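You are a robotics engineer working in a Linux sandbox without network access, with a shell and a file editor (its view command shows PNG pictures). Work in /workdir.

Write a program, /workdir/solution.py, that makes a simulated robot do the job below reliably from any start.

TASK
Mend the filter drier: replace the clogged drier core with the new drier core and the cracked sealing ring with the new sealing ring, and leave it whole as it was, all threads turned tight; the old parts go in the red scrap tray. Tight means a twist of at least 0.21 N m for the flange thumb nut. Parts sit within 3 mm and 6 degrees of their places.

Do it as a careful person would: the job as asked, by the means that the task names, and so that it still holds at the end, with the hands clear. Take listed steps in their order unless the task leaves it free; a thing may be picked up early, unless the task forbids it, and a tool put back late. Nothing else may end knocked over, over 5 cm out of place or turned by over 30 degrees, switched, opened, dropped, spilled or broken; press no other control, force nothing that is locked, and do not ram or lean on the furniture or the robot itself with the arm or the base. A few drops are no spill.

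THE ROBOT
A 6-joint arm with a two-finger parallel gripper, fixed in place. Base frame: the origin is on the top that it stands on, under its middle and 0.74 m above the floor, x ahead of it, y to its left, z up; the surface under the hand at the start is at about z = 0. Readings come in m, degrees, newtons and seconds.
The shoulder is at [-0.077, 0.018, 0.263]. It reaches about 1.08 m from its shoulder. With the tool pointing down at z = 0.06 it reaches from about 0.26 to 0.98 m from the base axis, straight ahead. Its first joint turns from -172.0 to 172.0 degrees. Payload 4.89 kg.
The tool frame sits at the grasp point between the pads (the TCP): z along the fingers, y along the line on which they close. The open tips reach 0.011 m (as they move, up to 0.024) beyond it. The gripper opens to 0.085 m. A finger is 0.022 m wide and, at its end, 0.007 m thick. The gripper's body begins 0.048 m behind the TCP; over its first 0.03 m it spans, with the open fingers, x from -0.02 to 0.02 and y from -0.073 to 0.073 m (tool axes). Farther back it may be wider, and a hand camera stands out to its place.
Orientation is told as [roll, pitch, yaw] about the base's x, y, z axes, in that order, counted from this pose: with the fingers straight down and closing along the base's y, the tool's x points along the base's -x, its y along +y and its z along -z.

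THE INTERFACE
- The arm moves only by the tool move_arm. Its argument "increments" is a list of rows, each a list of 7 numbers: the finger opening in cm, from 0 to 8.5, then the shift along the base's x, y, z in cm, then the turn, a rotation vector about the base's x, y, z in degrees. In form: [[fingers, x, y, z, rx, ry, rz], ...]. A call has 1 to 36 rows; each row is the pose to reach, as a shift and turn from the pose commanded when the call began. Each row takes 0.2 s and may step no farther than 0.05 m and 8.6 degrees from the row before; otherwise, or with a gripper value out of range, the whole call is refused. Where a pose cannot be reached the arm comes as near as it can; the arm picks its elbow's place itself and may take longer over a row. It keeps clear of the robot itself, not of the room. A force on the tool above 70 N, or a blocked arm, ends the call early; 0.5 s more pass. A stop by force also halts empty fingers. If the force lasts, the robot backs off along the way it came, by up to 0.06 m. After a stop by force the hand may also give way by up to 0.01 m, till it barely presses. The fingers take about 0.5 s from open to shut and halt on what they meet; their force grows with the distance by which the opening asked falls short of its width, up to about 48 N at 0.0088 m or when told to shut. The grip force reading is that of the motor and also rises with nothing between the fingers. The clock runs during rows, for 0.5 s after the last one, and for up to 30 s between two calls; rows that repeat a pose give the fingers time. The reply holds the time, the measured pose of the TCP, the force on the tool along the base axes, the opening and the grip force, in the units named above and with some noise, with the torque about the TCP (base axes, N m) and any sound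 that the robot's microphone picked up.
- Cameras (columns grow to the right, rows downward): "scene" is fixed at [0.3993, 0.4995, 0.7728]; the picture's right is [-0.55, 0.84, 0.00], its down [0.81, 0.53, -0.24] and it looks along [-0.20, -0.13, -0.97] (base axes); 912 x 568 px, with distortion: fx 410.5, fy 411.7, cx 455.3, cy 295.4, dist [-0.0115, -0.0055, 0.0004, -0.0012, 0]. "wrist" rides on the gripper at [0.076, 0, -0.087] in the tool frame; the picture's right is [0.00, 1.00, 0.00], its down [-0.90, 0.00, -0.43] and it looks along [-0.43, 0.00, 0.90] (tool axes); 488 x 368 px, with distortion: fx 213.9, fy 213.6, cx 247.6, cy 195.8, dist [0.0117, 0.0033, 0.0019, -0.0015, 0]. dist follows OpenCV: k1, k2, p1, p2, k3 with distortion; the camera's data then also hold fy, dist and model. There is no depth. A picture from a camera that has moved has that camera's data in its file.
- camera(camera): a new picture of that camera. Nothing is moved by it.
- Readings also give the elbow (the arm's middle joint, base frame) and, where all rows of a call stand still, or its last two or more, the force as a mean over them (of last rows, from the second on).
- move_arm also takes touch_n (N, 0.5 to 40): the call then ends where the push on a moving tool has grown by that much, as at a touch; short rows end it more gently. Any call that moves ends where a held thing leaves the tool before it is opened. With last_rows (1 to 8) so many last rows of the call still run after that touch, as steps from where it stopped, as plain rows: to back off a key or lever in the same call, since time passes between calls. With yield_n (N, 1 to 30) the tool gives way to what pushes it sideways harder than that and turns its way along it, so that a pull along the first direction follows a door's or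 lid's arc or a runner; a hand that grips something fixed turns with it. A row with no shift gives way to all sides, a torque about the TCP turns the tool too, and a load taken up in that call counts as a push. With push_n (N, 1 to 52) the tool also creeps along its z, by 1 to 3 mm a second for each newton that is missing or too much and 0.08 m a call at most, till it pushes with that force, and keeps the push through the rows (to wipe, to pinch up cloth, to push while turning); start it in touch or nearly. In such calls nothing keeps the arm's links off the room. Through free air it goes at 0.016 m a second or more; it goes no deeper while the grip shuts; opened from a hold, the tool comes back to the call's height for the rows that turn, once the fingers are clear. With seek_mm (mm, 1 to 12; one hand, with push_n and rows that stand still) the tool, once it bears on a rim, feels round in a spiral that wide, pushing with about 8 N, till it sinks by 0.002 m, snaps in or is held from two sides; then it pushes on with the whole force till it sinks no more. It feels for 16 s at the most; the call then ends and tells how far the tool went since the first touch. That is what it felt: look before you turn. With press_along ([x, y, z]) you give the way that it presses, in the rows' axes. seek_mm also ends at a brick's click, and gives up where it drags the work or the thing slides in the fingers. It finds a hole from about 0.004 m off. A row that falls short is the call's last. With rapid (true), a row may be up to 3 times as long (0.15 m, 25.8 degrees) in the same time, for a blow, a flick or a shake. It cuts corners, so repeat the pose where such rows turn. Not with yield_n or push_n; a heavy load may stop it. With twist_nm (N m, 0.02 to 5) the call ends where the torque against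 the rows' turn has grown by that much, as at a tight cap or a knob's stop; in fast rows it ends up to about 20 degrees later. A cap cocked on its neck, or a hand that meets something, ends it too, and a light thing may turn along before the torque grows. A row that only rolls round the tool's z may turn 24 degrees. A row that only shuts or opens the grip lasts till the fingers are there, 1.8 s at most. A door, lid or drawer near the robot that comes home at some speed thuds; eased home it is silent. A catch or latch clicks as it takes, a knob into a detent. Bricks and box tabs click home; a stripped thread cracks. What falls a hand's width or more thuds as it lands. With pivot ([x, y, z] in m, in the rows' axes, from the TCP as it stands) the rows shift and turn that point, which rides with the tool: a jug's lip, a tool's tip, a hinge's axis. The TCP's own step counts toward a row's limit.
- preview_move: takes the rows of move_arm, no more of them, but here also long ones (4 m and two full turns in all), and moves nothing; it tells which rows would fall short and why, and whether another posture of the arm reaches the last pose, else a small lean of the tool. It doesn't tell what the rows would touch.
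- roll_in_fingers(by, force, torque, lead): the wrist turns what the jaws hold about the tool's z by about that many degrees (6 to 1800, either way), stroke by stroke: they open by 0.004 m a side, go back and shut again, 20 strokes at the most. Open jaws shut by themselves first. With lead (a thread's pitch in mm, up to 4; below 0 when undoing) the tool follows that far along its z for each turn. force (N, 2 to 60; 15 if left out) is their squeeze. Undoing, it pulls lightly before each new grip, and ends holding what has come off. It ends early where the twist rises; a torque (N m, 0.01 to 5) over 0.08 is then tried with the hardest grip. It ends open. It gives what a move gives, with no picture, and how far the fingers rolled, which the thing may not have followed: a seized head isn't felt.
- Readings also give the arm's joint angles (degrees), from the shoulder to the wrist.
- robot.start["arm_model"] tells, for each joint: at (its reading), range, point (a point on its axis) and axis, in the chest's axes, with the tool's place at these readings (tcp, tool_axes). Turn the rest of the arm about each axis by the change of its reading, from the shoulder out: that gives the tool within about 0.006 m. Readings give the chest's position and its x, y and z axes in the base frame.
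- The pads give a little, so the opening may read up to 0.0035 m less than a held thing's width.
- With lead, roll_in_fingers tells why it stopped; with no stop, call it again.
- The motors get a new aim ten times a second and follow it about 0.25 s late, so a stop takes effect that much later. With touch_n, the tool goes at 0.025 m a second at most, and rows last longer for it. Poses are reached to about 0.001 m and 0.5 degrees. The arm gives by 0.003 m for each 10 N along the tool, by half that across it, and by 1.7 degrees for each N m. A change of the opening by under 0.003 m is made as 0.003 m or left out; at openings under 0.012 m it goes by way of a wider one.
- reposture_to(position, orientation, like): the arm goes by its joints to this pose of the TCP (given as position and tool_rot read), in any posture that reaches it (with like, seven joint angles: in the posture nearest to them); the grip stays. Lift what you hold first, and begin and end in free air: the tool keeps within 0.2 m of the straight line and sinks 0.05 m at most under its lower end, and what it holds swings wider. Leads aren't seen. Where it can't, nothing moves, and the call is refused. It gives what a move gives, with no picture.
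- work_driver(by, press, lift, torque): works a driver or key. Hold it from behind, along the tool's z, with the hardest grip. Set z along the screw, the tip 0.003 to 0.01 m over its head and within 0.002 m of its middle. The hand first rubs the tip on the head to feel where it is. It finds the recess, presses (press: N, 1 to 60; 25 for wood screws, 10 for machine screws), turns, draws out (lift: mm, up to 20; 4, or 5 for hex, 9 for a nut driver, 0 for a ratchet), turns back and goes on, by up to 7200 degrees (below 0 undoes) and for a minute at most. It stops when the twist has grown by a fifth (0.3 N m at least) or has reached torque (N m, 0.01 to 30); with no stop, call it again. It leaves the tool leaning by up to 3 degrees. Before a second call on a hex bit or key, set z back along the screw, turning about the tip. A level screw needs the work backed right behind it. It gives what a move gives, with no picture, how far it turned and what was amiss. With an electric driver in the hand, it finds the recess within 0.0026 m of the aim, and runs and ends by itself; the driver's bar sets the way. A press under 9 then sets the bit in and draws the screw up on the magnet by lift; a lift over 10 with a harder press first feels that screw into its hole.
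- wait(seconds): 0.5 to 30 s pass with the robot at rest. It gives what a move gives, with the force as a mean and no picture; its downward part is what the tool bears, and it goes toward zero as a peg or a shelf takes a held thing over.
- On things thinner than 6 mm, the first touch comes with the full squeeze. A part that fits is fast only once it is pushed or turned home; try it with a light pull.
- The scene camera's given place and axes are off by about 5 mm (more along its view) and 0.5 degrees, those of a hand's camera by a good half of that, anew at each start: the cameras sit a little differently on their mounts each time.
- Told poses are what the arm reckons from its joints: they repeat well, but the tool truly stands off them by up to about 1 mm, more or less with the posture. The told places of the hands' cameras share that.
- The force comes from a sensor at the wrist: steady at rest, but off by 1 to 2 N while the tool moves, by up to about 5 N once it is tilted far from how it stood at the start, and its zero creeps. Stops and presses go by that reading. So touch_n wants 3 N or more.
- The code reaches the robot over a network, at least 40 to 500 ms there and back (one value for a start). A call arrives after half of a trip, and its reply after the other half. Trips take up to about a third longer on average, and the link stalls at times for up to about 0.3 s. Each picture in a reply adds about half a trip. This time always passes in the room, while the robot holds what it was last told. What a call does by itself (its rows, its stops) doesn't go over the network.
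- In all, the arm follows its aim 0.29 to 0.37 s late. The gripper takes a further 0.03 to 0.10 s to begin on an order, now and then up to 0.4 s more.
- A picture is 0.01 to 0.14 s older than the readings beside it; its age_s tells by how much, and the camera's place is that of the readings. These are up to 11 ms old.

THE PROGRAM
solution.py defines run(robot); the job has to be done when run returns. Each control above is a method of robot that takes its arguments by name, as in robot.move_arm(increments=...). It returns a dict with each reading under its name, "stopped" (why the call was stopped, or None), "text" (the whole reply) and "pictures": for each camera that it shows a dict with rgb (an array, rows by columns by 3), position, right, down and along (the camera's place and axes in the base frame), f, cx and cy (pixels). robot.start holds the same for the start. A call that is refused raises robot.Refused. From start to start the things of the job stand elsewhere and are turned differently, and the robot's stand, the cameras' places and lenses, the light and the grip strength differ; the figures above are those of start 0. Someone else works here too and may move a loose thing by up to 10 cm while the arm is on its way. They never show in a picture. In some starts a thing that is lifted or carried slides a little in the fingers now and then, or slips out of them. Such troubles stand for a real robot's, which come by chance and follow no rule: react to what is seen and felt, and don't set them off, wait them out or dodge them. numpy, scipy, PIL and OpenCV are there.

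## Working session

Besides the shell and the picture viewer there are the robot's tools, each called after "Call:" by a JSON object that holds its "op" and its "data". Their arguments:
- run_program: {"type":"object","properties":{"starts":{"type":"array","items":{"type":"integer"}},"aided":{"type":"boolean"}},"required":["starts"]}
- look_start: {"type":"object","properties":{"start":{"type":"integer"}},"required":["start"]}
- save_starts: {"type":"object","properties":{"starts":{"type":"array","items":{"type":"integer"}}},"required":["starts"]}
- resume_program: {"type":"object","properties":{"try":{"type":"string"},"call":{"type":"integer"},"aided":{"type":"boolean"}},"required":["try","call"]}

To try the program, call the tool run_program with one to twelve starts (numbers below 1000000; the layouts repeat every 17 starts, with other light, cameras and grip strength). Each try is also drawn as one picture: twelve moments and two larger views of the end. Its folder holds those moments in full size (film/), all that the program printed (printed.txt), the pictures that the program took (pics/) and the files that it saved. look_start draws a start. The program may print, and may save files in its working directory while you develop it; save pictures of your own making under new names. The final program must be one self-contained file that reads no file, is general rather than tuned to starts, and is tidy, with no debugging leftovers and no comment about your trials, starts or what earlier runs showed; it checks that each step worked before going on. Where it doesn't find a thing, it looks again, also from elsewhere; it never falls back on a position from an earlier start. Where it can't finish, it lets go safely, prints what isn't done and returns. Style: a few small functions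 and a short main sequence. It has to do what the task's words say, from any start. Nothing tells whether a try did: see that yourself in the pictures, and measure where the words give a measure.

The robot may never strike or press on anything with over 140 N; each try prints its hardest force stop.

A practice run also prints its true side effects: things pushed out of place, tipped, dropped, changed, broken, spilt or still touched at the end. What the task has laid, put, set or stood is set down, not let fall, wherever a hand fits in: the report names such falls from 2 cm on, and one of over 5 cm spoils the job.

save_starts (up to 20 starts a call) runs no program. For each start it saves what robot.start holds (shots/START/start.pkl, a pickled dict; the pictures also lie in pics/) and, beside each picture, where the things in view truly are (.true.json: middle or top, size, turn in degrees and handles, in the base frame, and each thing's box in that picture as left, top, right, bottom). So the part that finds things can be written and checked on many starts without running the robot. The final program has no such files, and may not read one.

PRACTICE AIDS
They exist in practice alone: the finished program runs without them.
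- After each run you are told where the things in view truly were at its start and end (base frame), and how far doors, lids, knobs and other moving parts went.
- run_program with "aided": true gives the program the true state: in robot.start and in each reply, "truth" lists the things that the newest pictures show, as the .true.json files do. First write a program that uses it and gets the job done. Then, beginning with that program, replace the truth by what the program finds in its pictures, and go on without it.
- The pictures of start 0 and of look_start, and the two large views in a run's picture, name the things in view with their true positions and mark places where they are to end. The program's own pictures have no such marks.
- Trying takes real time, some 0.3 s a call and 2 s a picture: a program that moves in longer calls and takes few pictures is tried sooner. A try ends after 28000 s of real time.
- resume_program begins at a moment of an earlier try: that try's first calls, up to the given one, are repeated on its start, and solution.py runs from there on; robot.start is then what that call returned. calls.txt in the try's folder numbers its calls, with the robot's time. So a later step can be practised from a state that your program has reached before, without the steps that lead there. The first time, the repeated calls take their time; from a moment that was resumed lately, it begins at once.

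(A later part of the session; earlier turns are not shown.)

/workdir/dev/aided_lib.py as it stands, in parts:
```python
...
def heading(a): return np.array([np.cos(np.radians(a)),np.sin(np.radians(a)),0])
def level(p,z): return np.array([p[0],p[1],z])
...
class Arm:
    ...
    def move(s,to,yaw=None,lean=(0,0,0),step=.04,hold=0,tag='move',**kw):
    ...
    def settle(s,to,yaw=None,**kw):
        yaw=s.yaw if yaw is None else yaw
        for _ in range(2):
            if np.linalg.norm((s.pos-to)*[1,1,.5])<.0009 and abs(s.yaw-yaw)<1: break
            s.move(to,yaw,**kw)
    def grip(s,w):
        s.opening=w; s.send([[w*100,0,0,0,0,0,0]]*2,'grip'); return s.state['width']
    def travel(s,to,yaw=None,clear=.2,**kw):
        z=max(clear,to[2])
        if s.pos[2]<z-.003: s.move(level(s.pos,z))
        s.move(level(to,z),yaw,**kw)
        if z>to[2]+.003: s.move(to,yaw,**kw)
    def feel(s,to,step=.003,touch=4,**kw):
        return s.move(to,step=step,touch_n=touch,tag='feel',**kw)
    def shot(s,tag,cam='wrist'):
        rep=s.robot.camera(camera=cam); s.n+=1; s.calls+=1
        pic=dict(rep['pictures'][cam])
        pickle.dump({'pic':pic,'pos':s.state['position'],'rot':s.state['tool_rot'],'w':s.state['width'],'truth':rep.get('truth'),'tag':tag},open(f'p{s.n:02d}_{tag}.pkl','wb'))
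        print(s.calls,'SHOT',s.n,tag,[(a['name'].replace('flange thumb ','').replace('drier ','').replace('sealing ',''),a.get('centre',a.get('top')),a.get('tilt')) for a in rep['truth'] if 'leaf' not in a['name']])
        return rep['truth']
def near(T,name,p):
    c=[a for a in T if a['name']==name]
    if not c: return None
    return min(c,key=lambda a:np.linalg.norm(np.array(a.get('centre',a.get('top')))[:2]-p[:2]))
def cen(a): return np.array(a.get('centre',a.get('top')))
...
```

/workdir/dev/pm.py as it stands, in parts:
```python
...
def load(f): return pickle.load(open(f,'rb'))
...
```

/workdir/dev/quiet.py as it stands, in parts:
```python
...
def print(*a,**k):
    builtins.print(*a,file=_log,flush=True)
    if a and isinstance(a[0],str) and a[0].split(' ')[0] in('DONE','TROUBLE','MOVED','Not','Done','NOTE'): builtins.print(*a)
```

```bash
cd /workdir; cat dev/e12.py; cat dev/quiet.py; cat dev/lg.sh; ls runs/016_start40; head -c 5000 runs/016_start40/log.txt
```

```text
def run(robot):
    arm=Arm(robot); T=robot.start['truth']
    c=cen(near(T,'drier shell',UP)); tray=cen(near(T,'scrap',UP)); y0=near(T,'drier shell',UP)['yaw']
    yaw=y0 if heading(y0)@(tray-c)>0 else y0+180; yaw=(yaw+180)%360-180
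    b=Bench(c,yaw,level(tray,0)); c=b.c; b.studs=[c-.056*b.u,c+.056*b.u]
    try:
        arm.travel(level(c-.03*b.v,.33),yaw+90,.33); T=arm.shot('survey')+T
        for key,name,r,top in(('ring','new sealing ring',.028,.008),('core','new drier core',.019,.075)):
            b.loose[key]=(level(cen([a for a in T if a['name']==name][0]),0),r,top)
        for rep in range(3):
          for key,name,z,w,look,side,r,top,lo in(('core','new drier core',.056,.06,.13,0,.019,.075,.03),('ring','new sealing ring',.028,.02,.1,.0235,.028,.008,.0075)):
            arm.watch=name
            sg=approach(arm,b,key,name,z,w,look,side); p=arm.pos; y=arm.yaw; t0=arm.state['clock']
            def st():
                a=near(arm.state['truth'],name,p); return np.r_[arm.rot.inv().apply(cen(a)-arm.pos)*1000,a['tilt'],arm.state['width']*1000]
            s0=st(); ev=0
            way=[p+.03*UP,p+.07*UP,level(p,.24)]+[level(c-.13*b.v,.24),level(p,.24)]*3+[p+.07*UP,p+.03*UP]
            for k,q in enumerate(way):
                stop=arm.move(q); s1=st()
                if np.abs(s1-s0).max()>2.5 or stop:
                    print('NOTE',key,rep,'leg',k,'t %.0f'%(arm.state['clock']-t0),np.round(s0).tolist(),np.round(s1).tolist(),stop); arm.shot('event'); s0=s1
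                if arm.state['width']<lo: arm.shot('lost'); arm.shot('lost_s','scene'); break
            else:
                arm.feel(p-.01*UP); arm.grip(w); arm.move(level(p,look))
            a=near(arm.shot(key+'down'),name,p)
            if a['tilt']>10 or a['centre'][2]>top/2+.003: print('NOTE down',a); return
            b.loose[key]=(level(cen(a),0),r,top)
        print('DONE')
    except Exception as e:
        print('TROUBLE',repr(e))
import builtins
_log=open('log.txt','w')
def print(*a,**k):
    builtins.print(*a,file=_log,flush=True)
    if a and isinstance(a[0],str) and a[0].split(' ')[0] in('DONE','TROUBLE','MOVED','Not','Done','NOTE'): builtins.print(*a)
#!/bin/bash
# lg.sh run start from to
sed -n "${3},${4}p" runs/$1*_start$2/log.txt | sed -e "s/SHOT \([0-9]* [a-z0-9_]*\).*/SHOT \1/; s/stopped in row \([0-9]*\): the \([a-z]* [a-z]*\).*/STOP \1 \2/; s/, /,/g; s/\.0\([],]\)/\1/g" | cut -c1-${5:-170}
calls.txt
film
film.png
log.txt
p01_survey.pkl
p02_findcore.pkl
p03_findlowcore.pkl
p04_event.pkl
p05_lost.pkl
p06_lost_s.pkl
p07_coredown.pkl
p08_findring.pkl
p09_findlowring.pkl
p10_event.pkl
p11_lost.pkl
p12_lost_s.pkl
p13_ringdown.pkl
p14_findcore.pkl
p15_findlowcore.pkl
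p16_event.pkl
p17_lost.pkl
p18_lost_s.pkl
p19_coredown.pkl
p20_findring.pkl
p21_findlowring.pkl
p22_event.pkl
p23_lost.pkl
p24_lost_s.pkl
p25_ringdown.pkl
p26_findcore.pkl
p27_findlowcore.pkl
p28_event.pkl
p29_lost.pkl
p30_lost_s.pkl
p31_coredown.pkl
p32_findring.pkl
p33_findlowring.pkl
p34_event.pkl
p35_lost.pkl
p36_lost_s.pkl
p37_ringdown.pkl
pics
printed.txt
solution.py
1 move t 1.0 [-0.247, -0.7284, 0.4442] -0.1 F [-0.8, -0.4, -0.8] Tz -0.01 w 0.0853 0.1  ["out of reach, approached as far as the arm can: row 1 (row 1: the arm would meet the robot's body; short by 0.027 m and "]
2 SHOT 1 survey [('new core', [0.167, -0.403, 0.038], 0), ('new ring', [0.359, -0.432, 0.004], 0), ('shell', [0.28, -0.59, 0.103], 0), ('nut', [0.28, -0.534, 0.058], 0), ('nut', [0.28, -0.646, 0.058], 0), ('scrap', [0.28, -0.85, 0.004], None)]
GRASP core (array([ 0.167, -0.403,  0.056]), np.float64(-92.86365170435663), 1) 0.06360852367313341
3 move t 2.2 [-0.2472, -0.7284, 0.4443] 0.0 F [-1.1, -0.4, -1.0] Tz -0.01 w 0.0853 0.0  ["out of reach, approached as far as the arm can: row 1 (row 1: the arm would meet the robot's body; short by 0.039 m and "]
4 move t 3.3 [-0.2472, -0.7284, 0.4443] -0.1 F [-0.9, -0.4, -0.8] Tz -0.01 w 0.0853 0.0  ["out of reach, approached as far as the arm can: row 1 (row 1: the arm would meet the robot's body; short by 0.038 m and "]
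5 grip t 4.9 [-0.2472, -0.7284, 0.4442] 0.0 F [-0.95, -0.53, -0.86] Tz -0.01 w 0.0605 0.0  
6 move t 5.9 [-0.2472, -0.7284, 0.4442] 0.0 F [-0.9, -0.6, -1.1] Tz -0.01 w 0.0605 0.0  ["out of reach, approached as far as the arm can: row 1 (row 1: the arm would meet the robot's body; short by 0.038 m and "]
7 move t 6.9 [-0.2472, -0.7284, 0.4442] 0.0 F [-1.1, -0.6, -0.7] Tz -0.01 w 0.0605 0.0  ["out of reach, approached as far as the arm can: row 1 (row 1: the arm would meet the robot's body; short by 0.038 m and "]
8 SHOT 2 findcore [('new core', [0.167, -0.403, 0.038], 0), ('new ring', [0.359, -0.432, 0.004], 0), ('shell', [0.28, -0.59, 0.103], 0), ('nut', [0.28, -0.534, 0.058], 0), ('nut', [0.28, -0.646, 0.058], 0), ('scrap', [0.28, -0.85, 0.004], None)]
9 move t 8.2 [-0.2472, -0.7284, 0.4442] 0.0 F [-0.8, -0.6, -0.7] Tz 0.0 w 0.0605 0.1  ["out of reach, approached as far as the arm can: row 1 (row 1: the arm would meet the robot's body; short by 0.04 m and 6"]
10 move t 9.2 [-0.2472, -0.7284, 0.4442] -0.1 F [-0.9, -0.5, -0.8] Tz -0.01 w 0.0605 0.1  ["out of reach, approached as far as the arm can: row 1 (row 1: the arm would meet the robot's body; short by 0.04 m and 6"]
11 SHOT 3 findlowcore [('new core', [0.167, -0.403, 0.038], 0), ('new ring', [0.359, -0.432, 0.004], 0), ('shell', [0.28, -0.59, 0.103], 0), ('nut', [0.28, -0.534, 0.058], 0), ('nut', [0.28, -0.646, 0.058], 0), ('scrap', [0.28, -0.85, 0.004], None)]
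12 feel t 10.4 [-0.2472, -0.7284, 0.4442] 0.0 F [-1.0, -0.6, -0.8] Tz -0.01 w 0.0605 0.0  ["out of reach, approached as far as the arm can: row 1 (row 1: the arm would meet the robot's body; short by 0.018 m and "]
13 grip t 12.0 [-0.2472, -0.7284, 0.4442] 0.0 F [-1.01, -0.57, -0.84] Tz -0.02 w 0.0 36.2  
14 move t 13.0 [-0.2468, -0.729, 0.474] 0.0 F [-0.7, -0.3, -0.6] Tz 0.01 w 0.0 35.9  
NOTE core 0 leg 0 t 1 [414.0, 325.0, -406.0, 0.0, 0.0] [414.0, 327.0, -435.0, 0.0, 0.0] None
15 SHOT 4 event [('new core', [0.167, -0.403, 0.038], 0), ('new ring', [0.359, -0.432, 0.004], 0), ('shell', [0.28, -0.59, 0.103], 0), ('nut', [0.28, -0.534, 0.058], 0), ('nut', [0.28, -0.646, 0.058], 0), ('scrap', [0.28, -0.85, 0.004], None)]
16 SHOT 5 lost [('new core', [0.167, -0.403, 0.038], 0), ('new ring', [0.359, -0.432, 0.004], 0), ('shell', [0.28, -0.59, 0.103], 0), ('nut', [0.28, -0.534, 0.058], 0), ('nut', [0.28, -0.646, 0.058], 0), ('scrap', [0.28, -0.85, 0.004], None)]
17 SHOT 6 lost_s [('new core', [0.167, -0.403, 0.038], 0), ('new ring', [0.359, -0.432, 0.004], 0), ('shell', [0.28, -0.59, 0.103], 0), ('nut', [0.28, -0.534, 0.058], 0), ('nut', [0.28, -0.646, 0.058], 0), ('scrap', [0.28, -0.85, 0.004], None)]
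18 SHOT 7 coredown [('new core', [0.167, -0.403, 0.038], 0), ('new ring', [0.359, -0.432, 0.004], 0), ('shell', [0.28, -0.59, 0.103], 0), ('nut', [0.28, -0.534, 0.058], 0), ('nut', [0.28, -0.646, 0.058], 0), ('scrap', [0.28, -0.85, 0.004], None)]
GRASP ring (array([ 0.38249825, -0.43171306,  0.028     ]), np.float64(-89.3003784457039), 1) 0.04468356298105104
19 move t 15.0 [-0.2342, -0.7217, 0.4685] -1.6 F [-1.0, -1.3, -0.3] Tz 0.01 w 0.0 35.8  ["out of reach, approached as far as the arm can: row 1 (row 1: the arm would meet the robot's body; short by 0.024 m and "]
20 move t 16.1 [-0.2343, -0.7218, 0.4686] -1.6 F [-0.7, -1.3, -0.4] Tz 0.0 w 0.0 36.2  ["out of reach, approached as far as the arm can: row 1 (row 1: the arm would meet the robot's body; short by 0.039 m and "]
21 grip t 17.5 [-0.2343, -0.7218, 0.4685] -1.6 F [-0.77, -1.25, -0.43] Tz 0.0 w 0.0199 0.0  
22 move t 18.5 [-0.2343, -0.7218, 0.4685] -1.6 F [-0.8, -1.1, -0.3] Tz 0.01 w 0.0199 0.0  ["out of reach, approached as far as the arm can: row 1 (row 1: the arm would meet the robot's body; short by 0.039 m and "]
23 move t 19.5 [-0.2343, -0.7218, 0.4685] -1.6 F [-0.6, -1.1, -0.3] Tz 0.01 w 0.0199 0.1  ["out of reach, approached as far as the arm can: row 1 (row 1: the arm would meet the robot's body; short by 0.039 m and "]
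24 SHOT 8 findring [('new core', [0.167, -0.403, 
```

```bash
cd /workdir; python3 - <<'E'
import pickle,json,glob,numpy as np
for i in range(17):
    s=pickle.load(open(f'shots/{i}/start.pkl','rb'))
    t=json.load(open(glob.glob(f'shots/{i}/pics/*scene*.true.json')[0]))
    t=t if isinstance(t,list) else t.get('things',t)
    sh=[a for a in t if a['name']=='drier shell'][0]
    print(i,s['position'],s['tool_rot'],s['joint angles'],sh['centre'],sh['yaw'],np.round(s['pictures']['scene']['position'],2))
E
head -3 runs/016_start43/log.txt | cut -c1-300; head -5 runs/016_start40/calls.txt | cut -c1-600; head -3 runs/014_start6/log.txt | cut -c1-300; head -3 runs/014_start9/log.txt | cut -c1-300;  head -3 runs/015_start23/log.txt | cut -c1-300
```

```text
0 [-0.0034, 0.5604, 0.3849] [0.0, 0.0, 0.0] [82.7, 8.1, 0.0, 90.2, 98.3, 90.0, 82.7] [0.17, 0.59, 0.103] 90.0 [0.4  0.5  0.77]
1 [0.1305, 0.4714, 0.4075] [0.0, 0.0, 0.0] [65.2, -4.4, 0.0, 99.9, 95.5, 90.0, 65.2] [0.22, 0.54, 0.103] 90.0 [0.4  0.65 0.77]
2 [0.2351, 0.5803, 0.3547] [0.1, 0.0, 0.0] [60.4, 14.6, 0.0, 86.9, 101.5, 90.0, 60.4] [0.22, 0.59, 0.103] 90.0 [0.4  0.5  0.61]
3 [0.2514, -0.438, 0.4133] [-0.1, 0.0, 0.0] [-82.7, -4.3, 0.0, 99.0, 94.7, 90.0, -82.7] [0.615, -0.219, 0.103] -45.0 [ 0.22 -0.65  0.77]
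4 [0.5935, -0.0789, 0.3731] [0.0, 0.0, 0.0] [-22.8, 5.0, 0.0, 95.5, 100.5, 90.0, -22.8] [0.615, -0.219, 0.103] -45.0 [ 0.05 -0.65  0.61]
5 [0.2223, 0.4507, 0.3531] [0.0, 0.0, 0.0] [54.0, -2.8, 0.0, 106.5, 103.7, 90.0, 53.9] [0.17, 0.59, 0.103] 90.0 [0.4  0.65 0.61]
6 [0.2038, -0.4998, 0.4003] [0.0, 0.0, -0.1] [-88.9, 1.8, 0.0, 94.9, 96.7, 90.0, -88.8] [0.28, -0.59, 0.103] -90.0 [ 0.05 -0.65  0.61]
7 [0.2289, -0.4849, 0.3617] [-0.1, 0.0, 0.0] [-85.9, 1.7, 0.0, 100.7, 102.5, 90.0, -85.9] [0.615, -0.219, 0.103] -45.0 [ 0.4  -0.65  0.61]
8 [0.5147, 0.2739, 0.3898] [0.0, 0.0, 0.0] [16.4, 3.6, 0.0, 94.6, 98.1, 90.0, 16.4] [0.219, 0.54, 0.103] 90.0 [0.05 0.5  0.77]
9 [0.3807, -0.4467, 0.4321] [0.0, 0.0, 0.0] [-68.4, 5.6, 0.0, 86.2, 91.8, 90.0, -68.4] [0.28, -0.59, 0.103] -90.0 [ 0.05 -0.5   0.77]
10 [0.0242, -0.536, 0.3788] [-0.1, 0.0, 0.0] [-108.2, 4.5, 0.0, 95.2, 99.7, 90.0, -108.2] [0.28, -0.59, 0.103] -90.0 [ 0.4  -0.5   0.77]
11 [0.5296, -0.2149, 0.3434] [-0.1, 0.0, 0.0] [-39.6, 2.7, 0.0, 102.4, 105.1, 90.1, -39.6] [0.615, -0.219, 0.103] -45.0 [ 0.05 -0.65  0.62]
12 [0.369, 0.3938, 0.3416] [0.0, 0.0, 0.0] [36.3, 0.6, 0.0, 104.9, 105.5, 90.0, 36.3] [0.17, 0.54, 0.103] 90.0 [0.05 0.65 0.77]
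13 [0.4479, -0.4267, 0.3541] [0.0, 0.0, 0.0] [-61.2, 10.6, 0.0, 91.9, 102.5, 90.0, -61.2] [0.28, -0.59, 0.103] -90.0 [ 0.05 -0.5   0.61]
14 [0.3316, 0.2753, 0.3805] [0.0, 0.1, 0.1] [25.1, -17.2, 0.0, 114.0, 96.7, 90.0, 25.1] [0.17, 0.49, 0.103] 90.0 [0.05 0.5  0.77]
15 [0.4743, 0.1737, 0.3552] [0.0, -0.1, 0.0] [5.4, -7.3, 0.0, 110.2, 103.0, 90.0, 5.4] [0.502, 0.332, 0.103] 45.0 [0.22 0.5  0.61]
16 [0.1913, -0.4117, 0.4308] [0.0, 0.0, 0.0] [-90.4, -11.0, 0.0, 102.1, 91.1, 90.0, -90.4] [0.28, -0.59, 0.103] -90.0 [ 0.4  -0.65  0.77]
1 move t 1.1 [-0.2578, -0.7247, 0.4447] -0.1 F [-0.1, 0.5, 0.6] Tz -0.01 w 0.0853 0.1  ["out of reach, approached as far as the arm can: row 1 (row 1: the arm would meet the robot's body; short by 0.028 m and "]
2 SHOT 1 survey [('new core', [0.299, -0.419, 0.038], 0), ('new ring', [0.305, -0.302, 0.004], 0), ('shell', [0.28, -0.59, 0.103], 0), ('nut', [0.28, -0.534, 0.058], 0), ('nut', [0.28, -0.646, 0.058], 0), ('scrap', [0.28, -0.85, 0.004], None)]
GRASP core (array([ 0.299, -0.419,  0.056]), np.float64(-85.56425266255664), 1) 0.03524167265839401
1 1.0 s move_arm
2 1.1 s camera
3 2.2 s move_arm
4 3.3 s move_arm
5 4.9 s move_arm
1 move t 1.6 [0.2503, -0.5898, 0.3302] -0.1 F [-0.5, 0.3, -0.3] Tz 0.02 w 0.0851 0.1  
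2 SHOT 1 survey [('new core', [0.167, -0.403, 0.038], 0), ('new ring', [0.36, -0.432, 0.004], 0), ('shell', [0.28, -0.59, 0.103], 0), ('nut', [0.28, -0.534, 0.058], 0), ('nut', [0.28, -0.646, 0.058], 0), ('scrap', [0.28, -0.85, 0.004], None), ('red scrap tray', [0.28, -0.85, 0.015], 0)]
3 move t 3.5 [0.3192, -0.5905, 0.1951] -0.1 F [-0.8, 0.4, -0.2] Tz 0.0 w 0.0851 0.1  
1 move t 1.9 [0.2498, -0.59, 0.3302] 0.0 F [0.0, -0.2, 0.1] Tz 0.0 w 0.0853 0.0  
2 SHOT 1 survey [('new core', [0.3, -0.419, 0.038], 0), ('new ring', [0.306, -0.302, 0.004], 0), ('shell', [0.28, -0.59, 0.103], 0), ('nut', [0.28, -0.534, 0.058], 0), ('nut', [0.28, -0.646, 0.058], 0), ('scrap', [0.28, -0.85, 0.004], None), ('red scrap tray', [0.28, -0.85, 0.015], 0)]
3 move t 3.5 [0.32, -0.5905, 0.195] 0.0 F [-0.1, -0.2, 0.1] Tz -0.01 w 0.0853 0.1  
1 move t 1.0 [-0.1558, -0.7601, 0.3296] -0.1 F [0.9, 0.1, 0.2] Tz -0.02 w 0.0853 0.1  
2 move t 4.5 [0.2503, -0.5897, 0.3301] -0.1 F [-0.3, 0.2, 1.0] Tz 0.0 w 0.0853 0.1  
3 SHOT 1 survey [('new core', [0.167, -0.403, 0.038], 0), ('new ring', [0.359, -0.432, 0.004], 0), ('shell', [0.28, -0.59, 0.103], 0), ('nut', [0.28, -0.534, 0.058], 0), ('nut', [0.28, -0.646, 0.058], 0), ('scrap', [0.28, -0.85, 0.004], None), ('red scrap tray', [0.28, -0.85, 0.015], 0)]
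```

View /workdir/runs/016_start40/film.png

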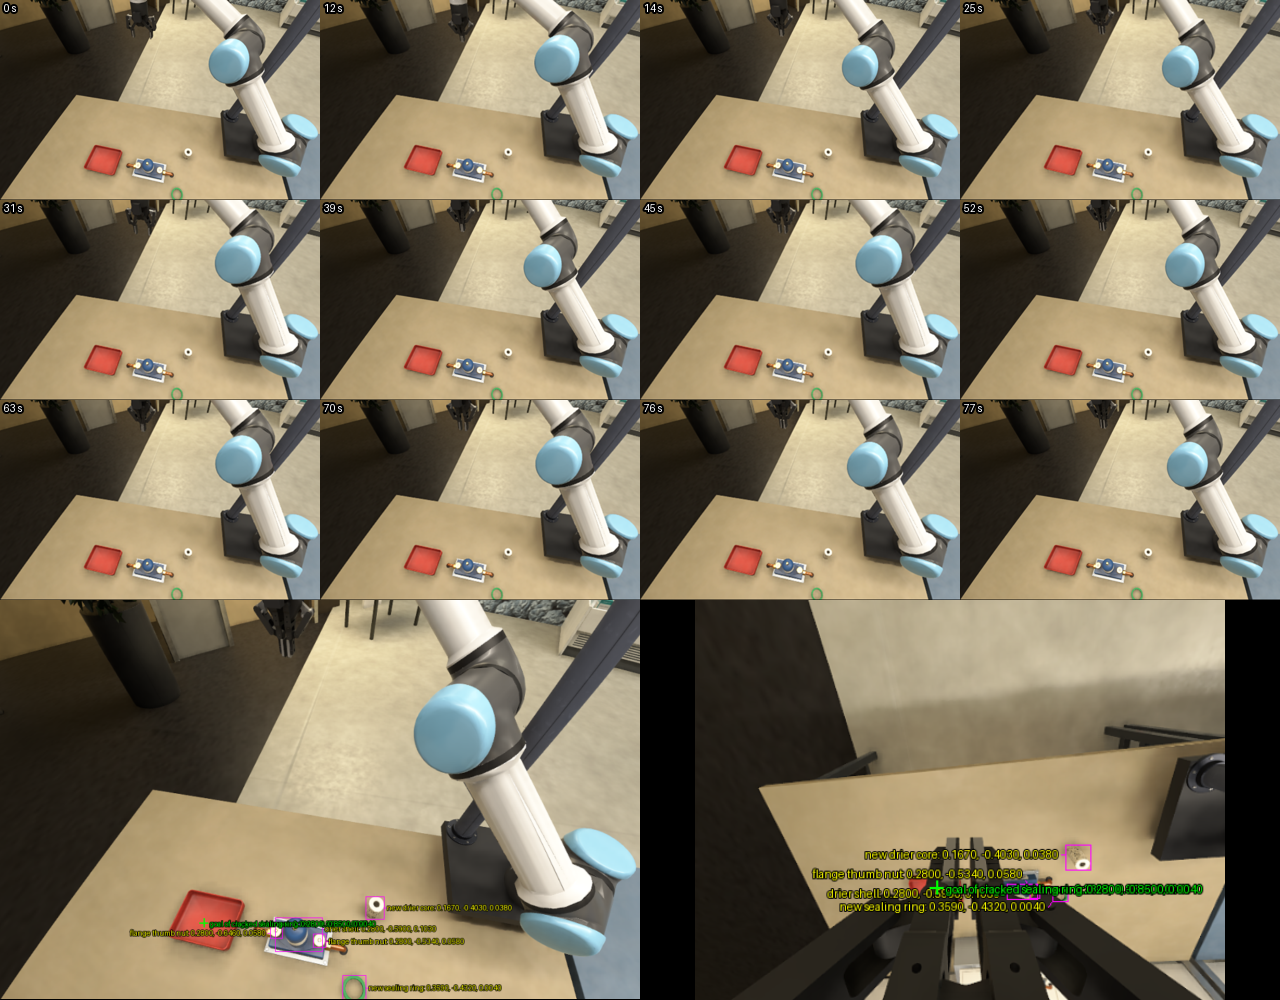

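Call:
{"op": "save_starts", "data": {"starts": [40,43,100,101,102,103,104,105,106,107,108,109,110,111,112,113,114,115,116,117]}}

```text
shots/40: start.pkl, pics/000_scene.true.json, pics/000_wrist.true.json
shots/43: start.pkl, pics/000_scene.true.json, pics/000_wrist.true.json
shots/100: start.pkl, pics/000_scene.true.json, pics/000_wrist.true.json
shots/101: start.pkl, pics/000_scene.true.json, pics/000_wrist.true.json
shots/102: start.pkl, pics/000_scene.true.json, pics/000_wrist.true.json
shots/103: start.pkl, pics/000_scene.true.json, pics/000_wrist.true.json
shots/104: start.pkl, pics/000_scene.true.json, pics/000_wrist.true.json
shots/105: start.pkl, pics/000_scene.true.json, pics/000_wrist.true.json
shots/106: start.pkl, pics/000_scene.true.json, pics/000_wrist.true.json
shots/107: start.pkl, pics/000_scene.true.json, pics/000_wrist.true.json
shots/108: start.pkl, pics/000_scene.true.json, pics/000_wrist.true.json
shots/109: start.pkl, pics/000_scene.true.json, pics/000_wrist.true.json
shots/110: start.pkl, pics/000_scene.true.json, pics/000_wrist.true.json
shots/111: start.pkl, pics/000_scene.true.json, pics/000_wrist.true.json
shots/112: start.pkl, pics/000_scene.true.json, pics/000_wrist.true.json
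shots/113: start.pkl, pics/000_scene.true.json, pics/000_wrist.true.json
shots/114: start.pkl, pics/000_scene.true.json, pics/000_wrist.true.json
shots/115: start.pkl, pics/000_scene.true.json, pics/000_wrist.true.json
shots/116: start.pkl, pics/000_scene.true.json, pics/000_wrist.true.json
shots/117: start.pkl, pics/000_scene.true.json, pics/000_wrist.true.json
```

Call:
{"op": "save_starts", "data": {"starts": [118,119,120,121,122,123,124,125,126,127,128,129,130,131,132,133,134,135,136,137]}}

```text
shots/118: start.pkl, pics/000_scene.true.json, pics/000_wrist.true.json
shots/119: start.pkl, pics/000_scene.true.json, pics/000_wrist.true.json
shots/120: start.pkl, pics/000_scene.true.json, pics/000_wrist.true.json
shots/121: start.pkl, pics/000_scene.true.json, pics/000_wrist.true.json
shots/122: start.pkl, pics/000_scene.true.json, pics/000_wrist.true.json
shots/123: start.pkl, pics/000_scene.true.json, pics/000_wrist.true.json
shots/124: start.pkl, pics/000_scene.true.json, pics/000_wrist.true.json
shots/125: start.pkl, pics/000_scene.true.json, pics/000_wrist.true.json
shots/126: start.pkl, pics/000_scene.true.json, pics/000_wrist.true.json
shots/127: start.pkl, pics/000_scene.true.json, pics/000_wrist.true.json
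shots/128: start.pkl, pics/000_scene.true.json, pics/000_wrist.true.json
shots/129: start.pkl, pics/000_scene.true.json, pics/000_wrist.true.json
shots/130: start.pkl, pics/000_scene.true.json, pics/000_wrist.true.json
shots/131: start.pkl, pics/000_scene.true.json, pics/000_wrist.true.json
shots/132: start.pkl, pics/000_scene.true.json, pics/000_wrist.true.json
shots/133: start.pkl, pics/000_scene.true.json, pics/000_wrist.true.json
shots/134: start.pkl, pics/000_scene.true.json, pics/000_wrist.true.json
shots/135: start.pkl, pics/000_scene.true.json, pics/000_wrist.true.json
shots/136: start.pkl, pics/000_scene.true.json, pics/000_wrist.true.json
shots/137: start.pkl, pics/000_scene.true.json, pics/000_wrist.true.json
```

```bash
cd /workdir; python3 - <<'E'
import pickle,json,glob,numpy as np
ids=sorted([40,43]+list(range(100,138)),key=lambda i:i%17)
for i in ids:
    s=pickle.load(open(f'shots/{i}/start.pkl','rb'))
    t=json.load(open(glob.glob(f'shots/{i}/pics/*scene*.true.json')[0]))
    t=t if isinstance(t,list) else t.get('things',t)
    sh=[a for a in t if a['name']=='drier shell']
    print(i%17,i,s['position'],s['joint angles'][:5],sh and (sh[0]['centre'][:2],sh[0]['yaw']),np.round(s['pictures']['scene']['position'],2),s['pictures']['scene']['rgb'].shape[:2],s['pictures']['wrist']['rgb'].shape[:2],round(s['pictures']['wrist']['f']),len(t))
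print(s['arm_model']); print(s['text'])
E
```

```text
0 102 [-0.2826, 0.484, 0.5275] [112.2, 13.1, 0.0, 63.2, 76.3] ([0.17, 0.59], 90.0) [0.4  0.5  0.61] (568, 912) (368, 488) 214 7
0 119 [0.3082, 0.4478, 0.3471] [45.8, 2.0, 0.0, 102.6, 104.5] ([0.17, 0.59], 90.0) [0.05 0.65 0.77] (568, 912) (368, 488) 214 6
0 136 [-0.2083, 0.5015, 0.3875] [104.5, 8.7, 0.0, 89.2, 98.0] ([0.17, 0.59], 90.0) [0.4  0.65 0.77] (568, 912) (368, 488) 214 7
1 103 [0.2251, 0.4938, 0.364] [56.6, 2.6, 0.0, 99.4, 102.0] ([0.22, 0.54], 90.0) [0.05 0.65 0.77] (568, 912) (368, 488) 214 7
1 120 [0.0344, 0.5115, 0.3727] [77.7, 1.2, 0.0, 99.5, 100.7] ([0.22, 0.54], 90.0) [0.22 0.5  0.77] (568, 912) (368, 488) 214 7
1 137 [0.1428, 0.5319, 0.3416] [66.7, 5.8, 0.0, 99.3, 105.1] ([0.22, 0.54], 90.0) [0.4  0.65 0.77] (568, 912) (368, 488) 214 8
2 104 [-0.1587, 0.4466, 0.3535] [100.5, -0.3, 0.0, 103.9, 103.7] ([0.22, 0.59], 90.0) [0.05 0.65 0.77] (568, 912) (368, 488) 214 7
2 121 [0.4256, 0.3027, 0.3835] [23.2, -4.4, 0.0, 103.3, 99.0] ([0.22, 0.59], 90.0) [0.22 0.5  0.77] (568, 912) (368, 488) 214 6
3 105 [0.573, -0.035, 0.4102] [-19.1, 0.7, 0.0, 94.5, 95.4] ([0.615, -0.219], -45.0) [ 0.22 -0.65  0.61] (568, 912) (368, 488) 214 8
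3 122 [0.5071, 0.1744, 0.3954] [5.2, -3.8, 0.0, 101.0, 97.3] ([0.615, -0.219], -45.0) [ 0.05 -0.65  0.61] (568, 912) (368, 488) 214 8
4 106 [0.4048, -0.1827, 0.4022] [-48.0, -17.1, 0.0, 110.7, 93.7] ([0.615, -0.219], -45.0) [ 0.05 -0.65  0.62] (568, 912) (368, 488) 214 7
4 123 [0.5052, -0.3826, 0.3958] [-53.9, 11.1, 0.0, 85.1, 96.2] ([0.615, -0.219], -45.0) [ 0.22 -0.65  0.77] (568, 912) (368, 488) 214 6
5 107 [-0.2024, 0.5223, 0.3408] [103.3, 12.1, 0.0, 92.1, 104.1] ([0.17, 0.59], 90.0) [0.4  0.65 0.77] (568, 912) (368, 488) 214 7
5 124 [0.3856, 0.4987, 0.353] [43.9, 13.2, 0.0, 88.9, 102.0] ([0.17, 0.59], 90.0) [0.05 0.65 0.77] (568, 912) (368, 488) 214 6
6 40 [-0.259, -0.7314, 0.4469] [-123.2, 50.0, 0.0, 17.1, 67.1] ([0.28, -0.59], -90.0) [ 0.4  -0.5   0.77] (568, 912) (368, 488) 214 6
6 108 [0.1106, -0.4993, 0.4015] [-99.7, -0.9, 0.0, 97.4, 96.6] ([0.28, -0.59], -90.0) [ 0.4  -0.5   0.77] (568, 912) (368, 488) 214 6
6 125 [0.4699, -0.23, 0.4393] [-45.8, -5.6, 0.0, 96.3, 90.7] ([0.28, -0.59], -90.0) [ 0.05 -0.5   0.77] (568, 912) (368, 488) 214 6
7 109 [0.5194, -0.101, 0.3811] [-29.0, -4.9, 0.0, 104.2, 99.3] ([0.615, -0.219], -45.0) [ 0.05 -0.65  0.61] (568, 912) (368, 488) 214 7
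7 126 [0.6039, -0.1243, 0.4381] [-26.8, 6.7, 0.0, 84.0, 90.7] ([0.615, -0.219], -45.0) [ 0.05 -0.65  0.77] (568, 912) (368, 488) 214 7
8 110 [-0.0548, 0.4876, 0.4042] [87.7, -1.0, 0.0, 97.1, 96.1] ([0.22, 0.54], 90.0) [0.22 0.5  0.77] (568, 912) (368, 488) 214 7
8 127 [0.3623, 0.3133, 0.3804] [28.1, -9.9, 0.0, 108.6, 98.7] ([0.22, 0.54], 90.0) [0.22 0.5  0.77] (568, 912) (368, 488) 214 6
9 43 [-0.2686, -0.7279, 0.4471] [-123.9, 50.3, 0.0, 16.4, 66.7] ([0.28, -0.59], -90.0) [ 0.4  -0.65  0.77] (568, 912) (368, 488) 214 6
9 111 [0.4417, -0.3359, 0.3896] [-56.6, 0.3, 0.0, 97.9, 98.3] ([0.28, -0.59], -90.0) [ 0.05 -0.65  0.61] (568, 912) (368, 488) 214 7
9 128 [0.3382, -0.2951, 0.3973] [-66.0, -14.6, 0.0, 109.7, 95.0] ([0.28, -0.59], -90.0) [ 0.22 -0.5   0.77] (568, 912) (368, 488) 214 6
10 112 [-0.1201, -0.7668, 0.3876] [-113.0, 42.5, 0.0, 39.6, 82.2] ([0.28, -0.59], -90.0) [ 0.05 -0.65  0.77] (568, 912) (368, 488) 214 6
10 129 [-0.2294, -0.7409, 0.4476] [-121.0, 49.1, 0.0, 18.6, 67.7] ([0.28, -0.59], -90.0) [ 0.05 -0.5   0.61] (568, 912) (368, 488) 214 6
11 113 [0.4381, -0.2407, 0.4284] [-49.9, -8.7, 0.0, 100.5, 91.8] ([0.615, -0.219], -45.0) [ 0.22 -0.65  0.61] (568, 912) (368, 488) 214 6
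11 130 [0.5145, -0.0155, 0.3863] [-19.1, -7.2, 0.0, 105.5, 98.3] ([0.615, -0.219], -45.0) [ 0.05 -0.65  0.61] (568, 912) (368, 488) 214 8
12 114 [-0.0655, 0.5455, 0.4386] [89.1, 6.9, 0.0, 83.7, 90.7] ([0.17, 0.54], 90.0) [0.4  0.5  0.77] (568, 912) (368, 488) 214 7
12 131 [0.0599, 0.6038, 0.4207] [77.2, 13.2, 0.0, 78.8, 92.0] ([0.169, 0.54], 90.0) [0.4  0.5  0.61] (568, 912) (368, 488) 214 7
13 115 [0.3842, -0.2775, 0.3401] [-58.8, -10.0, 0.0, 114.7, 104.7] ([0.28, -0.59], -90.0) [ 0.05 -0.65  0.61] (568, 912) (368, 488) 214 7
13 132 [0.0409, -0.5605, 0.4021] [-105.8, 7.3, 0.0, 88.6, 96.0] ([0.28, -0.59], -90.0) [ 0.4  -0.65  0.77] (568, 912) (368, 488) 214 6
14 116 [-0.1869, 0.4596, 0.3878] [103.3, 2.2, 0.0, 96.3, 98.6] ([0.17, 0.49], 90.0) [0.22 0.5  0.77] (568, 912) (368, 488) 214 7
14 133 [0.4213, 0.4068, 0.3538] [34.1, 6.2, 0.0, 97.1, 103.3] ([0.17, 0.49], 90.0) [0.22 0.5  0.77] (568, 912) (368, 488) 214 6
15 100 [0.457, 0.0363, 0.4099] [-14.4, -15.9, 0.0, 108.8, 93.0] ([0.502, 0.333], 45.0) [0.4  0.65 0.61] (568, 912) (368, 488) 214 6
15 117 [0.1961, 0.5517, 0.4446] [62.5, 8.2, 0.0, 81.4, 89.6] ([0.502, 0.332], 45.0) [0.4  0.65 0.77] (568, 912) (368, 488) 214 7
15 134 [0.4463, -0.0503, 0.4225] [-27.5, -17.4, 0.0, 108.0, 90.8] ([0.502, 0.332], 45.0) [0.05 0.65 0.77] (568, 912) (368, 488) 214 6
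16 101 [0.3395, -0.4369, 0.3855] [-72.4, 1.9, 0.0, 96.9, 98.7] ([0.28, -0.59], -90.0) [ 0.05 -0.5   0.61] (568, 912) (368, 488) 214 7
16 118 [0.156, -0.538, 0.4242] [-94.1, 5.3, 0.0, 87.6, 92.8] ([0.28, -0.59], -90.0) [ 0.4  -0.5   0.77] (568, 912) (368, 488) 214 6
16 135 [0.3716, -0.2612, 0.415] [-59.2, -14.7, 0.0, 107.2, 92.5] ([0.28, -0.59], -90.0) [ 0.4  -0.65  0.77] (568, 912) (368, 488) 214 6
{'at': [-59.21, -14.66, 0.0, 107.16, 92.5, 90.0, -59.22], 'range': [[-170.0, 170.0], [-95.0, 112.0], [0.0, 0.0], [2.0, 164.0], [-66.0, 273.0], [-170.0, 170.0], [-175.0, 175.0]], 'point': [[0.06, 0.0, 0.0], [0.1785, 0.0706, 0.0], [0.1785, 0.0706, 0.0], [0.011, 0.096, 0.4112], [0.2114, -0.2405, 0.3941], [0.3205, -0.1755, 0.3941], [0.3717, -0.2614, 0.2941]], 'axis': [[0.0, 0.0, 1.0], [0.859, 0.5119, 0.0], [0.0, 0.0, 0.0], [0.859, 0.5119, 0.0], [-0.859, -0.5119, 0.0], [-0.5119, 0.859, 0.0001], [0.0, 0.0001, -1.0]], 'slides': [False, False, False, False, False, False, False], 'tcp': [0.3717, -0.2613, 0.152], 'tool_axes': [[-1.0, -0.0002, 0.0], [-0.0002, 1.0, 0.0001], [0.0, 0.0001, -1.0]]}
clock: 0.0
position: [0.3716, -0.2612, 0.415]
tool_rot: [0.0, 0.0, 0.0]
contact_force: [-0.1, -0.2, 0.0]
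ft_torque: [0.04, 0.0, 0.0]
width: 0.0853
gripper_force: 0.0
joint angles: [-59.2, -14.7, 0.0, 107.2, 92.5, 90.0, -59.2]
elbow: [0.011, 0.0962, 0.6741]
chest position: [0.0, 0.0001, 0.2631]
chest axes: [[1.0, 0.0, 0.0], [0.0, 1.0, 0.0], [0.0, 0.0, 1.0]]
```

```bash
cd /workdir; sed -n 200,216p runs/012_start1/log.txt | cut -c1-220; cat > dev/e13.py <<'E'
def run(robot):
    arm=Arm(robot); arm.opening=robot.start['width']; arm.watch='cracked'
    c=np.array([.22,.54,0]); yaw=90; v=heading(180)
    def st(tag):
        a=near(arm.state['truth'],'cracked sealing ring',c)
        print('NOTE',tag,np.round((cen(a)-arm.pos)*1000).tolist(),a['tilt'],'z',cen(a)[2],'w',arm.state['width'],arm.state['gripper_force'],arm.state['stopped'])
    arm.travel(level(c,.11),yaw,.15); arm.shot('a')
    for ask in(.046,.042,.038,.032,.026):
        arm.grip(.065); arm.settle(level(c,.075),yaw); arm.feel(level(c,.057)); arm.grip(ask); st('grip %g'%ask)
        for z in(.07,.08,.086,.095,.11):
            arm.move(level(c,z),yaw,step=.004); st(' z %g'%z)
        arm.shot('up')
        if arm.state['width']>0 and cen(near(arm.state['truth'],'cracked sealing ring',c))[2]>.07:
            arm.move(level(c-.1*v,.11)); arm.move(level(c,.11)); st(' back')
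            arm.move(level(c,.085),step=.005); arm.feel(level(c,.06)); st(' down')
        arm.grip(.065); arm.move(level(c,.11)); arm.shot('rel'); st(' rel')
E
cat dev/aided_lib.py dev/quiet.py dev/e13.py > solution.py
```

```text
sed: can't read runs/012_start1/log.txt: No such file or directory
```

Call:
{"op": "resume_program", "data": {"try": "012_start1", "call": 204, "aided": true}}

```text
start 1: the program ran to its end; ended at 631 s after 78 calls; force stops 0; side effects: none; picture: runs/019_start1/film.png
truly, at the start (base frame, m): new drier core middle [0.113, 0.394, 0.038], turned 25.0 degrees; new sealing ring middle [0.175, 0.665, 0.004], turned 100.0 degrees; drier shell middle [0.22, 0.54, 0.103], turned 90.0 degrees; flange thumb nut middle [0.22, 0.484, 0.058], turned 90.0 degrees; flange thumb nut middle [0.22, 0.596, 0.058], turned 90.0 degrees; scrap top [0.22, 0.8, 0.004], turned 90.0 degrees; drier leaflet middle [-0.144, 0.54, 0.243], turned 90.0 degrees
truly, at the end (base frame, m): new drier core middle [0.113, 0.394, 0.038], turned 25.0 degrees; new sealing ring middle [0.175, 0.665, 0.004], turned 100.0 degrees; drier shell middle [0.4, 0.54, 0.059], turned 90.0 degrees; flange thumb nut middle [0.3, 0.419, 0.008], turned -100.0 degrees; flange thumb nut middle [0.3, 0.66, 0.008], turned -10.0 degrees; clogged drier core middle [0.22, 0.839, 0.042], turned 90.0 degrees; cracked sealing ring middle [0.22, 0.54, 0.04], turned 59.0 degrees; scrap top [0.22, 0.8, 0.004], turned 90.0 degrees; red scrap tray middle [0.22, 0.8, 0.015], turned 90.0 degrees; drier leaflet middle [-0.144, 0.54, 0.243], turned 90.0 degrees
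easured one
NOTE  z 0.11 [0.0, 0.0, -70.0] 0 z 0.04 w 0.0472 0.0 None
NOTE  rel [-1.0, 1.0, -70.0] 0 z 0.04 w 0.0652 0.1 None
NOTE grip 0.042 [0.0, -0.0, -17.0] 0 z 0.04 w 0.0556 39.1 None
NOTE  z 0.07 [-0.0, 0.0, -17.0] 0 z 0.053 w 0.0556 38.9 None
NOTE  z 0.08 [-0.0, -0.0, -17.0] 0 z 0.063 w 0.0556 38.4 None
NOTE  z 0.086 [-0.0, 0.0, -16.0] 0 z 0.069 w 0.0556 38.6 None
NOTE  z 0.095 [2.0, -1.0, -50.0] 10 z 0.045 w 0.0425 0.1 stopped in row 3: the held thing left the tool; the commanded pose is now the measured one
NOTE  z 0.11 [0.0, 0.0, -70.0] 0 z 0.04 w 0.0425 0.1 None
NOTE  rel [-0.0, 0.0, -70.0] 0 z 0.04 w 0.0655 0.1 None
NOTE grip 0.038 [-0.0, 0.0, -17.0] 0 z 0.04 w 0.0569 39.5 None
NOTE  z 0.07 [1.0, -0.0, -17.0] 1 z 0.053 w 0.0569 39.0 None
NOTE  z 0.08 [1.0, 0.0, -18.0] 0 z 0.062 w 0.0569 38.5 None
NOTE  z 0.086 [1.0, 0.0, -17.0] 1 z 0.069 w 0.0569 39.1 None
NOTE  z 0.095 [-2.0, 1.0, -50.0] 12 z 0.045 w 0.0364 0.0 stopped in row 3: the held thing left the tool; the commanded pose is now the measured one
NOTE  z 0.11 [1.0, -0.0, -70.0] 0 z 0.04 w 0.0364 0.1 None
NOTE  rel [0.0, 0.0, -70.0] 0 z 0.04 w 0.0655 0.1 None
NOTE grip 0.032 [-0.0, -0.0, -17.0] 0 z 0.04 w 0.0569 38.1 None
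NOTE  z 0.07 [0.0, 0.0, -18.0] 0 z 0.052 w 0.0569 38.1 None
NOTE  z 0.08 [0.0, -0.0, -17.0] 0 z 0.063 w 0.0569 39.0 None
NOTE  z 0.086 [0.0, -1.0, -17.0] 1 z 0.069 w 0.056 38.8 None
NOTE  z 0.095 [0.0, 0.0, -23.0] 1 z 0.071 w 0.034 9.2 None
NOTE  z 0.11 [0.0, 0.0, -24.0] 1 z 0.087 w 0.034 8.8 None
NOTE  back [0.0, -0.0, -23.0] 1 z 0.087 w 0.034 9.2 None
NOTE  down [-1.0, 0.0, -30.0] 0 z 0.04 w 0.0308 0.0 stopped in row 8: the force on the tool changed by as much as was asked; the commanded pose now lies on the row's line, as far along as the tool got
NOTE  rel [0.0, -0.0, -71.0] 0 z 0.04 w 0.0652 0.0 None
NOTE grip 0.026 [0.0, -0.0, -17.0] 0 z 0.04 w 0.056 38.9 None
NOTE  z 0.07 [0.0, 0.0, -17.0] 1 z 0.053 w 0.056 39.0 None
NOTE  z 0.08 [0.0, 0.0, -17.0] 0 z 0.063 w 0.056 38.8 None
NOTE  z 0.086 [0.0, -0.0, -17.0] 0 z 0.069 w 0.056 38.9 None
NOTE  z 0.095 [-0.0, 0.0, -22.0] 0 z 0.073 w 0.0295 20.5 None
NOTE  z 0.11 [0.0, 0.0, -22.0] 1 z 0.088 w 0.0295 20.3 None
NOTE  back [0.0, -0.0, -22.0] 0 z 0.088 w 0.0295 20.3 None
NOTE  down [-1.0, -0.0, -30.0] 0 z 0.04 w 0.0268 0.1 stopped in row 8: the force on the tool changed by as much as was asked; the commanded pose now lies on the row's line, as far along as the tool got
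NOTE  rel [1.0, -0.0, -70.0] 0 z 0.04 w 0.0655 0.0 None
```

```bash
cd /workdir; cat > dev/e13.py <<'E'
def run(robot):
    arm=Arm(robot); arm.opening=robot.start['width']; arm.watch='cracked'
    c=np.array([.22,.54,0]); yaw=90; v=heading(180); u=heading(90)
    def st():
        a=near(arm.state['truth'],'cracked sealing ring',c)
        return '%s t%d w%.1f f%.0f |'%(np.round((cen(a)-arm.pos)*1000).astype(int).tolist(),a['tilt'],arm.state['width']*1000,arm.state['gripper_force'])
    arm.travel(level(c,.11),yaw,.15); arm.shot('a')
    for ask,z0,off in((.03,.055,0),(.026,.055,0),(.022,.055,0),(.018,.055,0),(.014,.055,0),(.026,.055,.003),(.022,.055,.003),(.026,.058,0),(.022,.058,0),(.0,.055,0)):
        p=c+off*u
        arm.grip(.065); arm.settle(level(p,.075),yaw); arm.feel(level(p,z0)); arm.grip(ask); o=st()+' Fz %.1f '%arm.state['mean force'][2]
        arm.move(level(p,.11),yaw,step=.01); o+=st()
        if cen(near(arm.state['truth'],'cracked sealing ring',c))[2]>.07:
            arm.shot('up')
            arm.move(level(p+.2*u,.11)); arm.move(level(c,.11)); o+=st()
            arm.move(level(c,.08),step=.01)
        arm.grip(.065); arm.move(level(c,.11)); arm.shot('rel'); o+=st()
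        print('NOTE',ask,z0,off,o)
        if np.linalg.norm(cen(near(arm.state['truth'],'cracked sealing ring',c))-level(c,.04))>.003: return
E
cat dev/aided_lib.py dev/quiet.py dev/e13.py > solution.py
```

```text
(no output)
```

Call:
{"op": "resume_program", "data": {"try": "012_start1", "call": 204, "aided": true}}

```text
start 1: the program ran to its end; ended at 639 s after 80 calls; force stops 1, the hardest at 70 N; side effects: none; picture: runs/020_start1/film.png
truly, at the start (base frame, m): new drier core middle [0.113, 0.394, 0.038], turned 25.0 degrees; new sealing ring middle [0.175, 0.665, 0.004], turned 100.0 degrees; drier shell middle [0.22, 0.54, 0.103], turned 90.0 degrees; flange thumb nut middle [0.22, 0.484, 0.058], turned 90.0 degrees; flange thumb nut middle [0.22, 0.596, 0.058], turned 90.0 degrees; scrap top [0.22, 0.8, 0.004], turned 90.0 degrees; drier leaflet middle [-0.144, 0.54, 0.243], turned 90.0 degrees
truly, at the end (base frame, m): new drier core middle [0.113, 0.394, 0.038], turned 25.0 degrees; new sealing ring middle [0.175, 0.665, 0.004], turned 100.0 degrees; drier shell middle [0.4, 0.54, 0.059], turned 90.0 degrees; flange thumb nut middle [0.3, 0.419, 0.008], turned -100.0 degrees; flange thumb nut middle [0.3, 0.66, 0.008], turned -10.0 degrees; clogged drier core middle [0.22, 0.839, 0.042], turned 90.0 degrees; cracked sealing ring middle [0.214, 0.537, 0.046], turned 61.0 degrees; scrap top [0.22, 0.8, 0.004], turned 90.0 degrees; red scrap tray middle [0.22, 0.8, 0.015], turned 90.0 degrees; drier leaflet middle [-0.144, 0.54, 0.243], turned 90.0 degrees
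NOTE 0.03 0.055 0 [0, 0, -16] t0 w55.3 f39 | Fz 5.8 [3, 1, -65] t14 w30.1 f0 |[1, 0, -70] t0 w64.8 f0 |
NOTE 0.026 0.055 0 [0, 0, -16] t0 w56.0 f39 | Fz 3.9 [0, -1, -23] t0 w29.5 f20 |[0, 0, -23] t0 w29.5 f20 |[0, 0, -70] t0 w64.8 f0 |
NOTE 0.022 0.055 0 [0, 0, -16] t0 w55.6 f39 | Fz 3.6 [0, 0, -22] t0 w28.1 f34 |[0, -1, -23] t0 w27.5 f34 |[0, 0, -70] t0 w65.2 f0 |
NOTE 0.018 0.055 0 [0, -1, -16] t0 w55.3 f40 | Fz 3.7 [1, -1, -23] t1 w27.2 f34 |[0, -1, -23] t0 w27.2 f34 |[0, 0, -70] t0 w64.8 f0 |
NOTE 0.014 0.055 0 [0, 0, -16] t0 w56.3 f39 | Fz 3.1 [2, 0, -63] t11 w13.7 f0 |[0, 0, -70] t0 w65.2 f0 |
NOTE 0.026 0.055 0.003 [0, -3, -16] t0 w56.9 f39 | Fz 2.8 [0, -3, -22] t1 w30.1 f20 |[0, -4, -23] t0 w30.1 f20 |[-1, 0, -70] t0 w65.2 f0 |
NOTE 0.022 0.055 0.003 [0, -4, -16] t0 w55.6 f39 | Fz 4.8 [0, -3, -23] t0 w28.1 f34 |[0, -3, -23] t0 w28.1 f34 |[-6, -3, -64] t13 w65.2 f0 |
```

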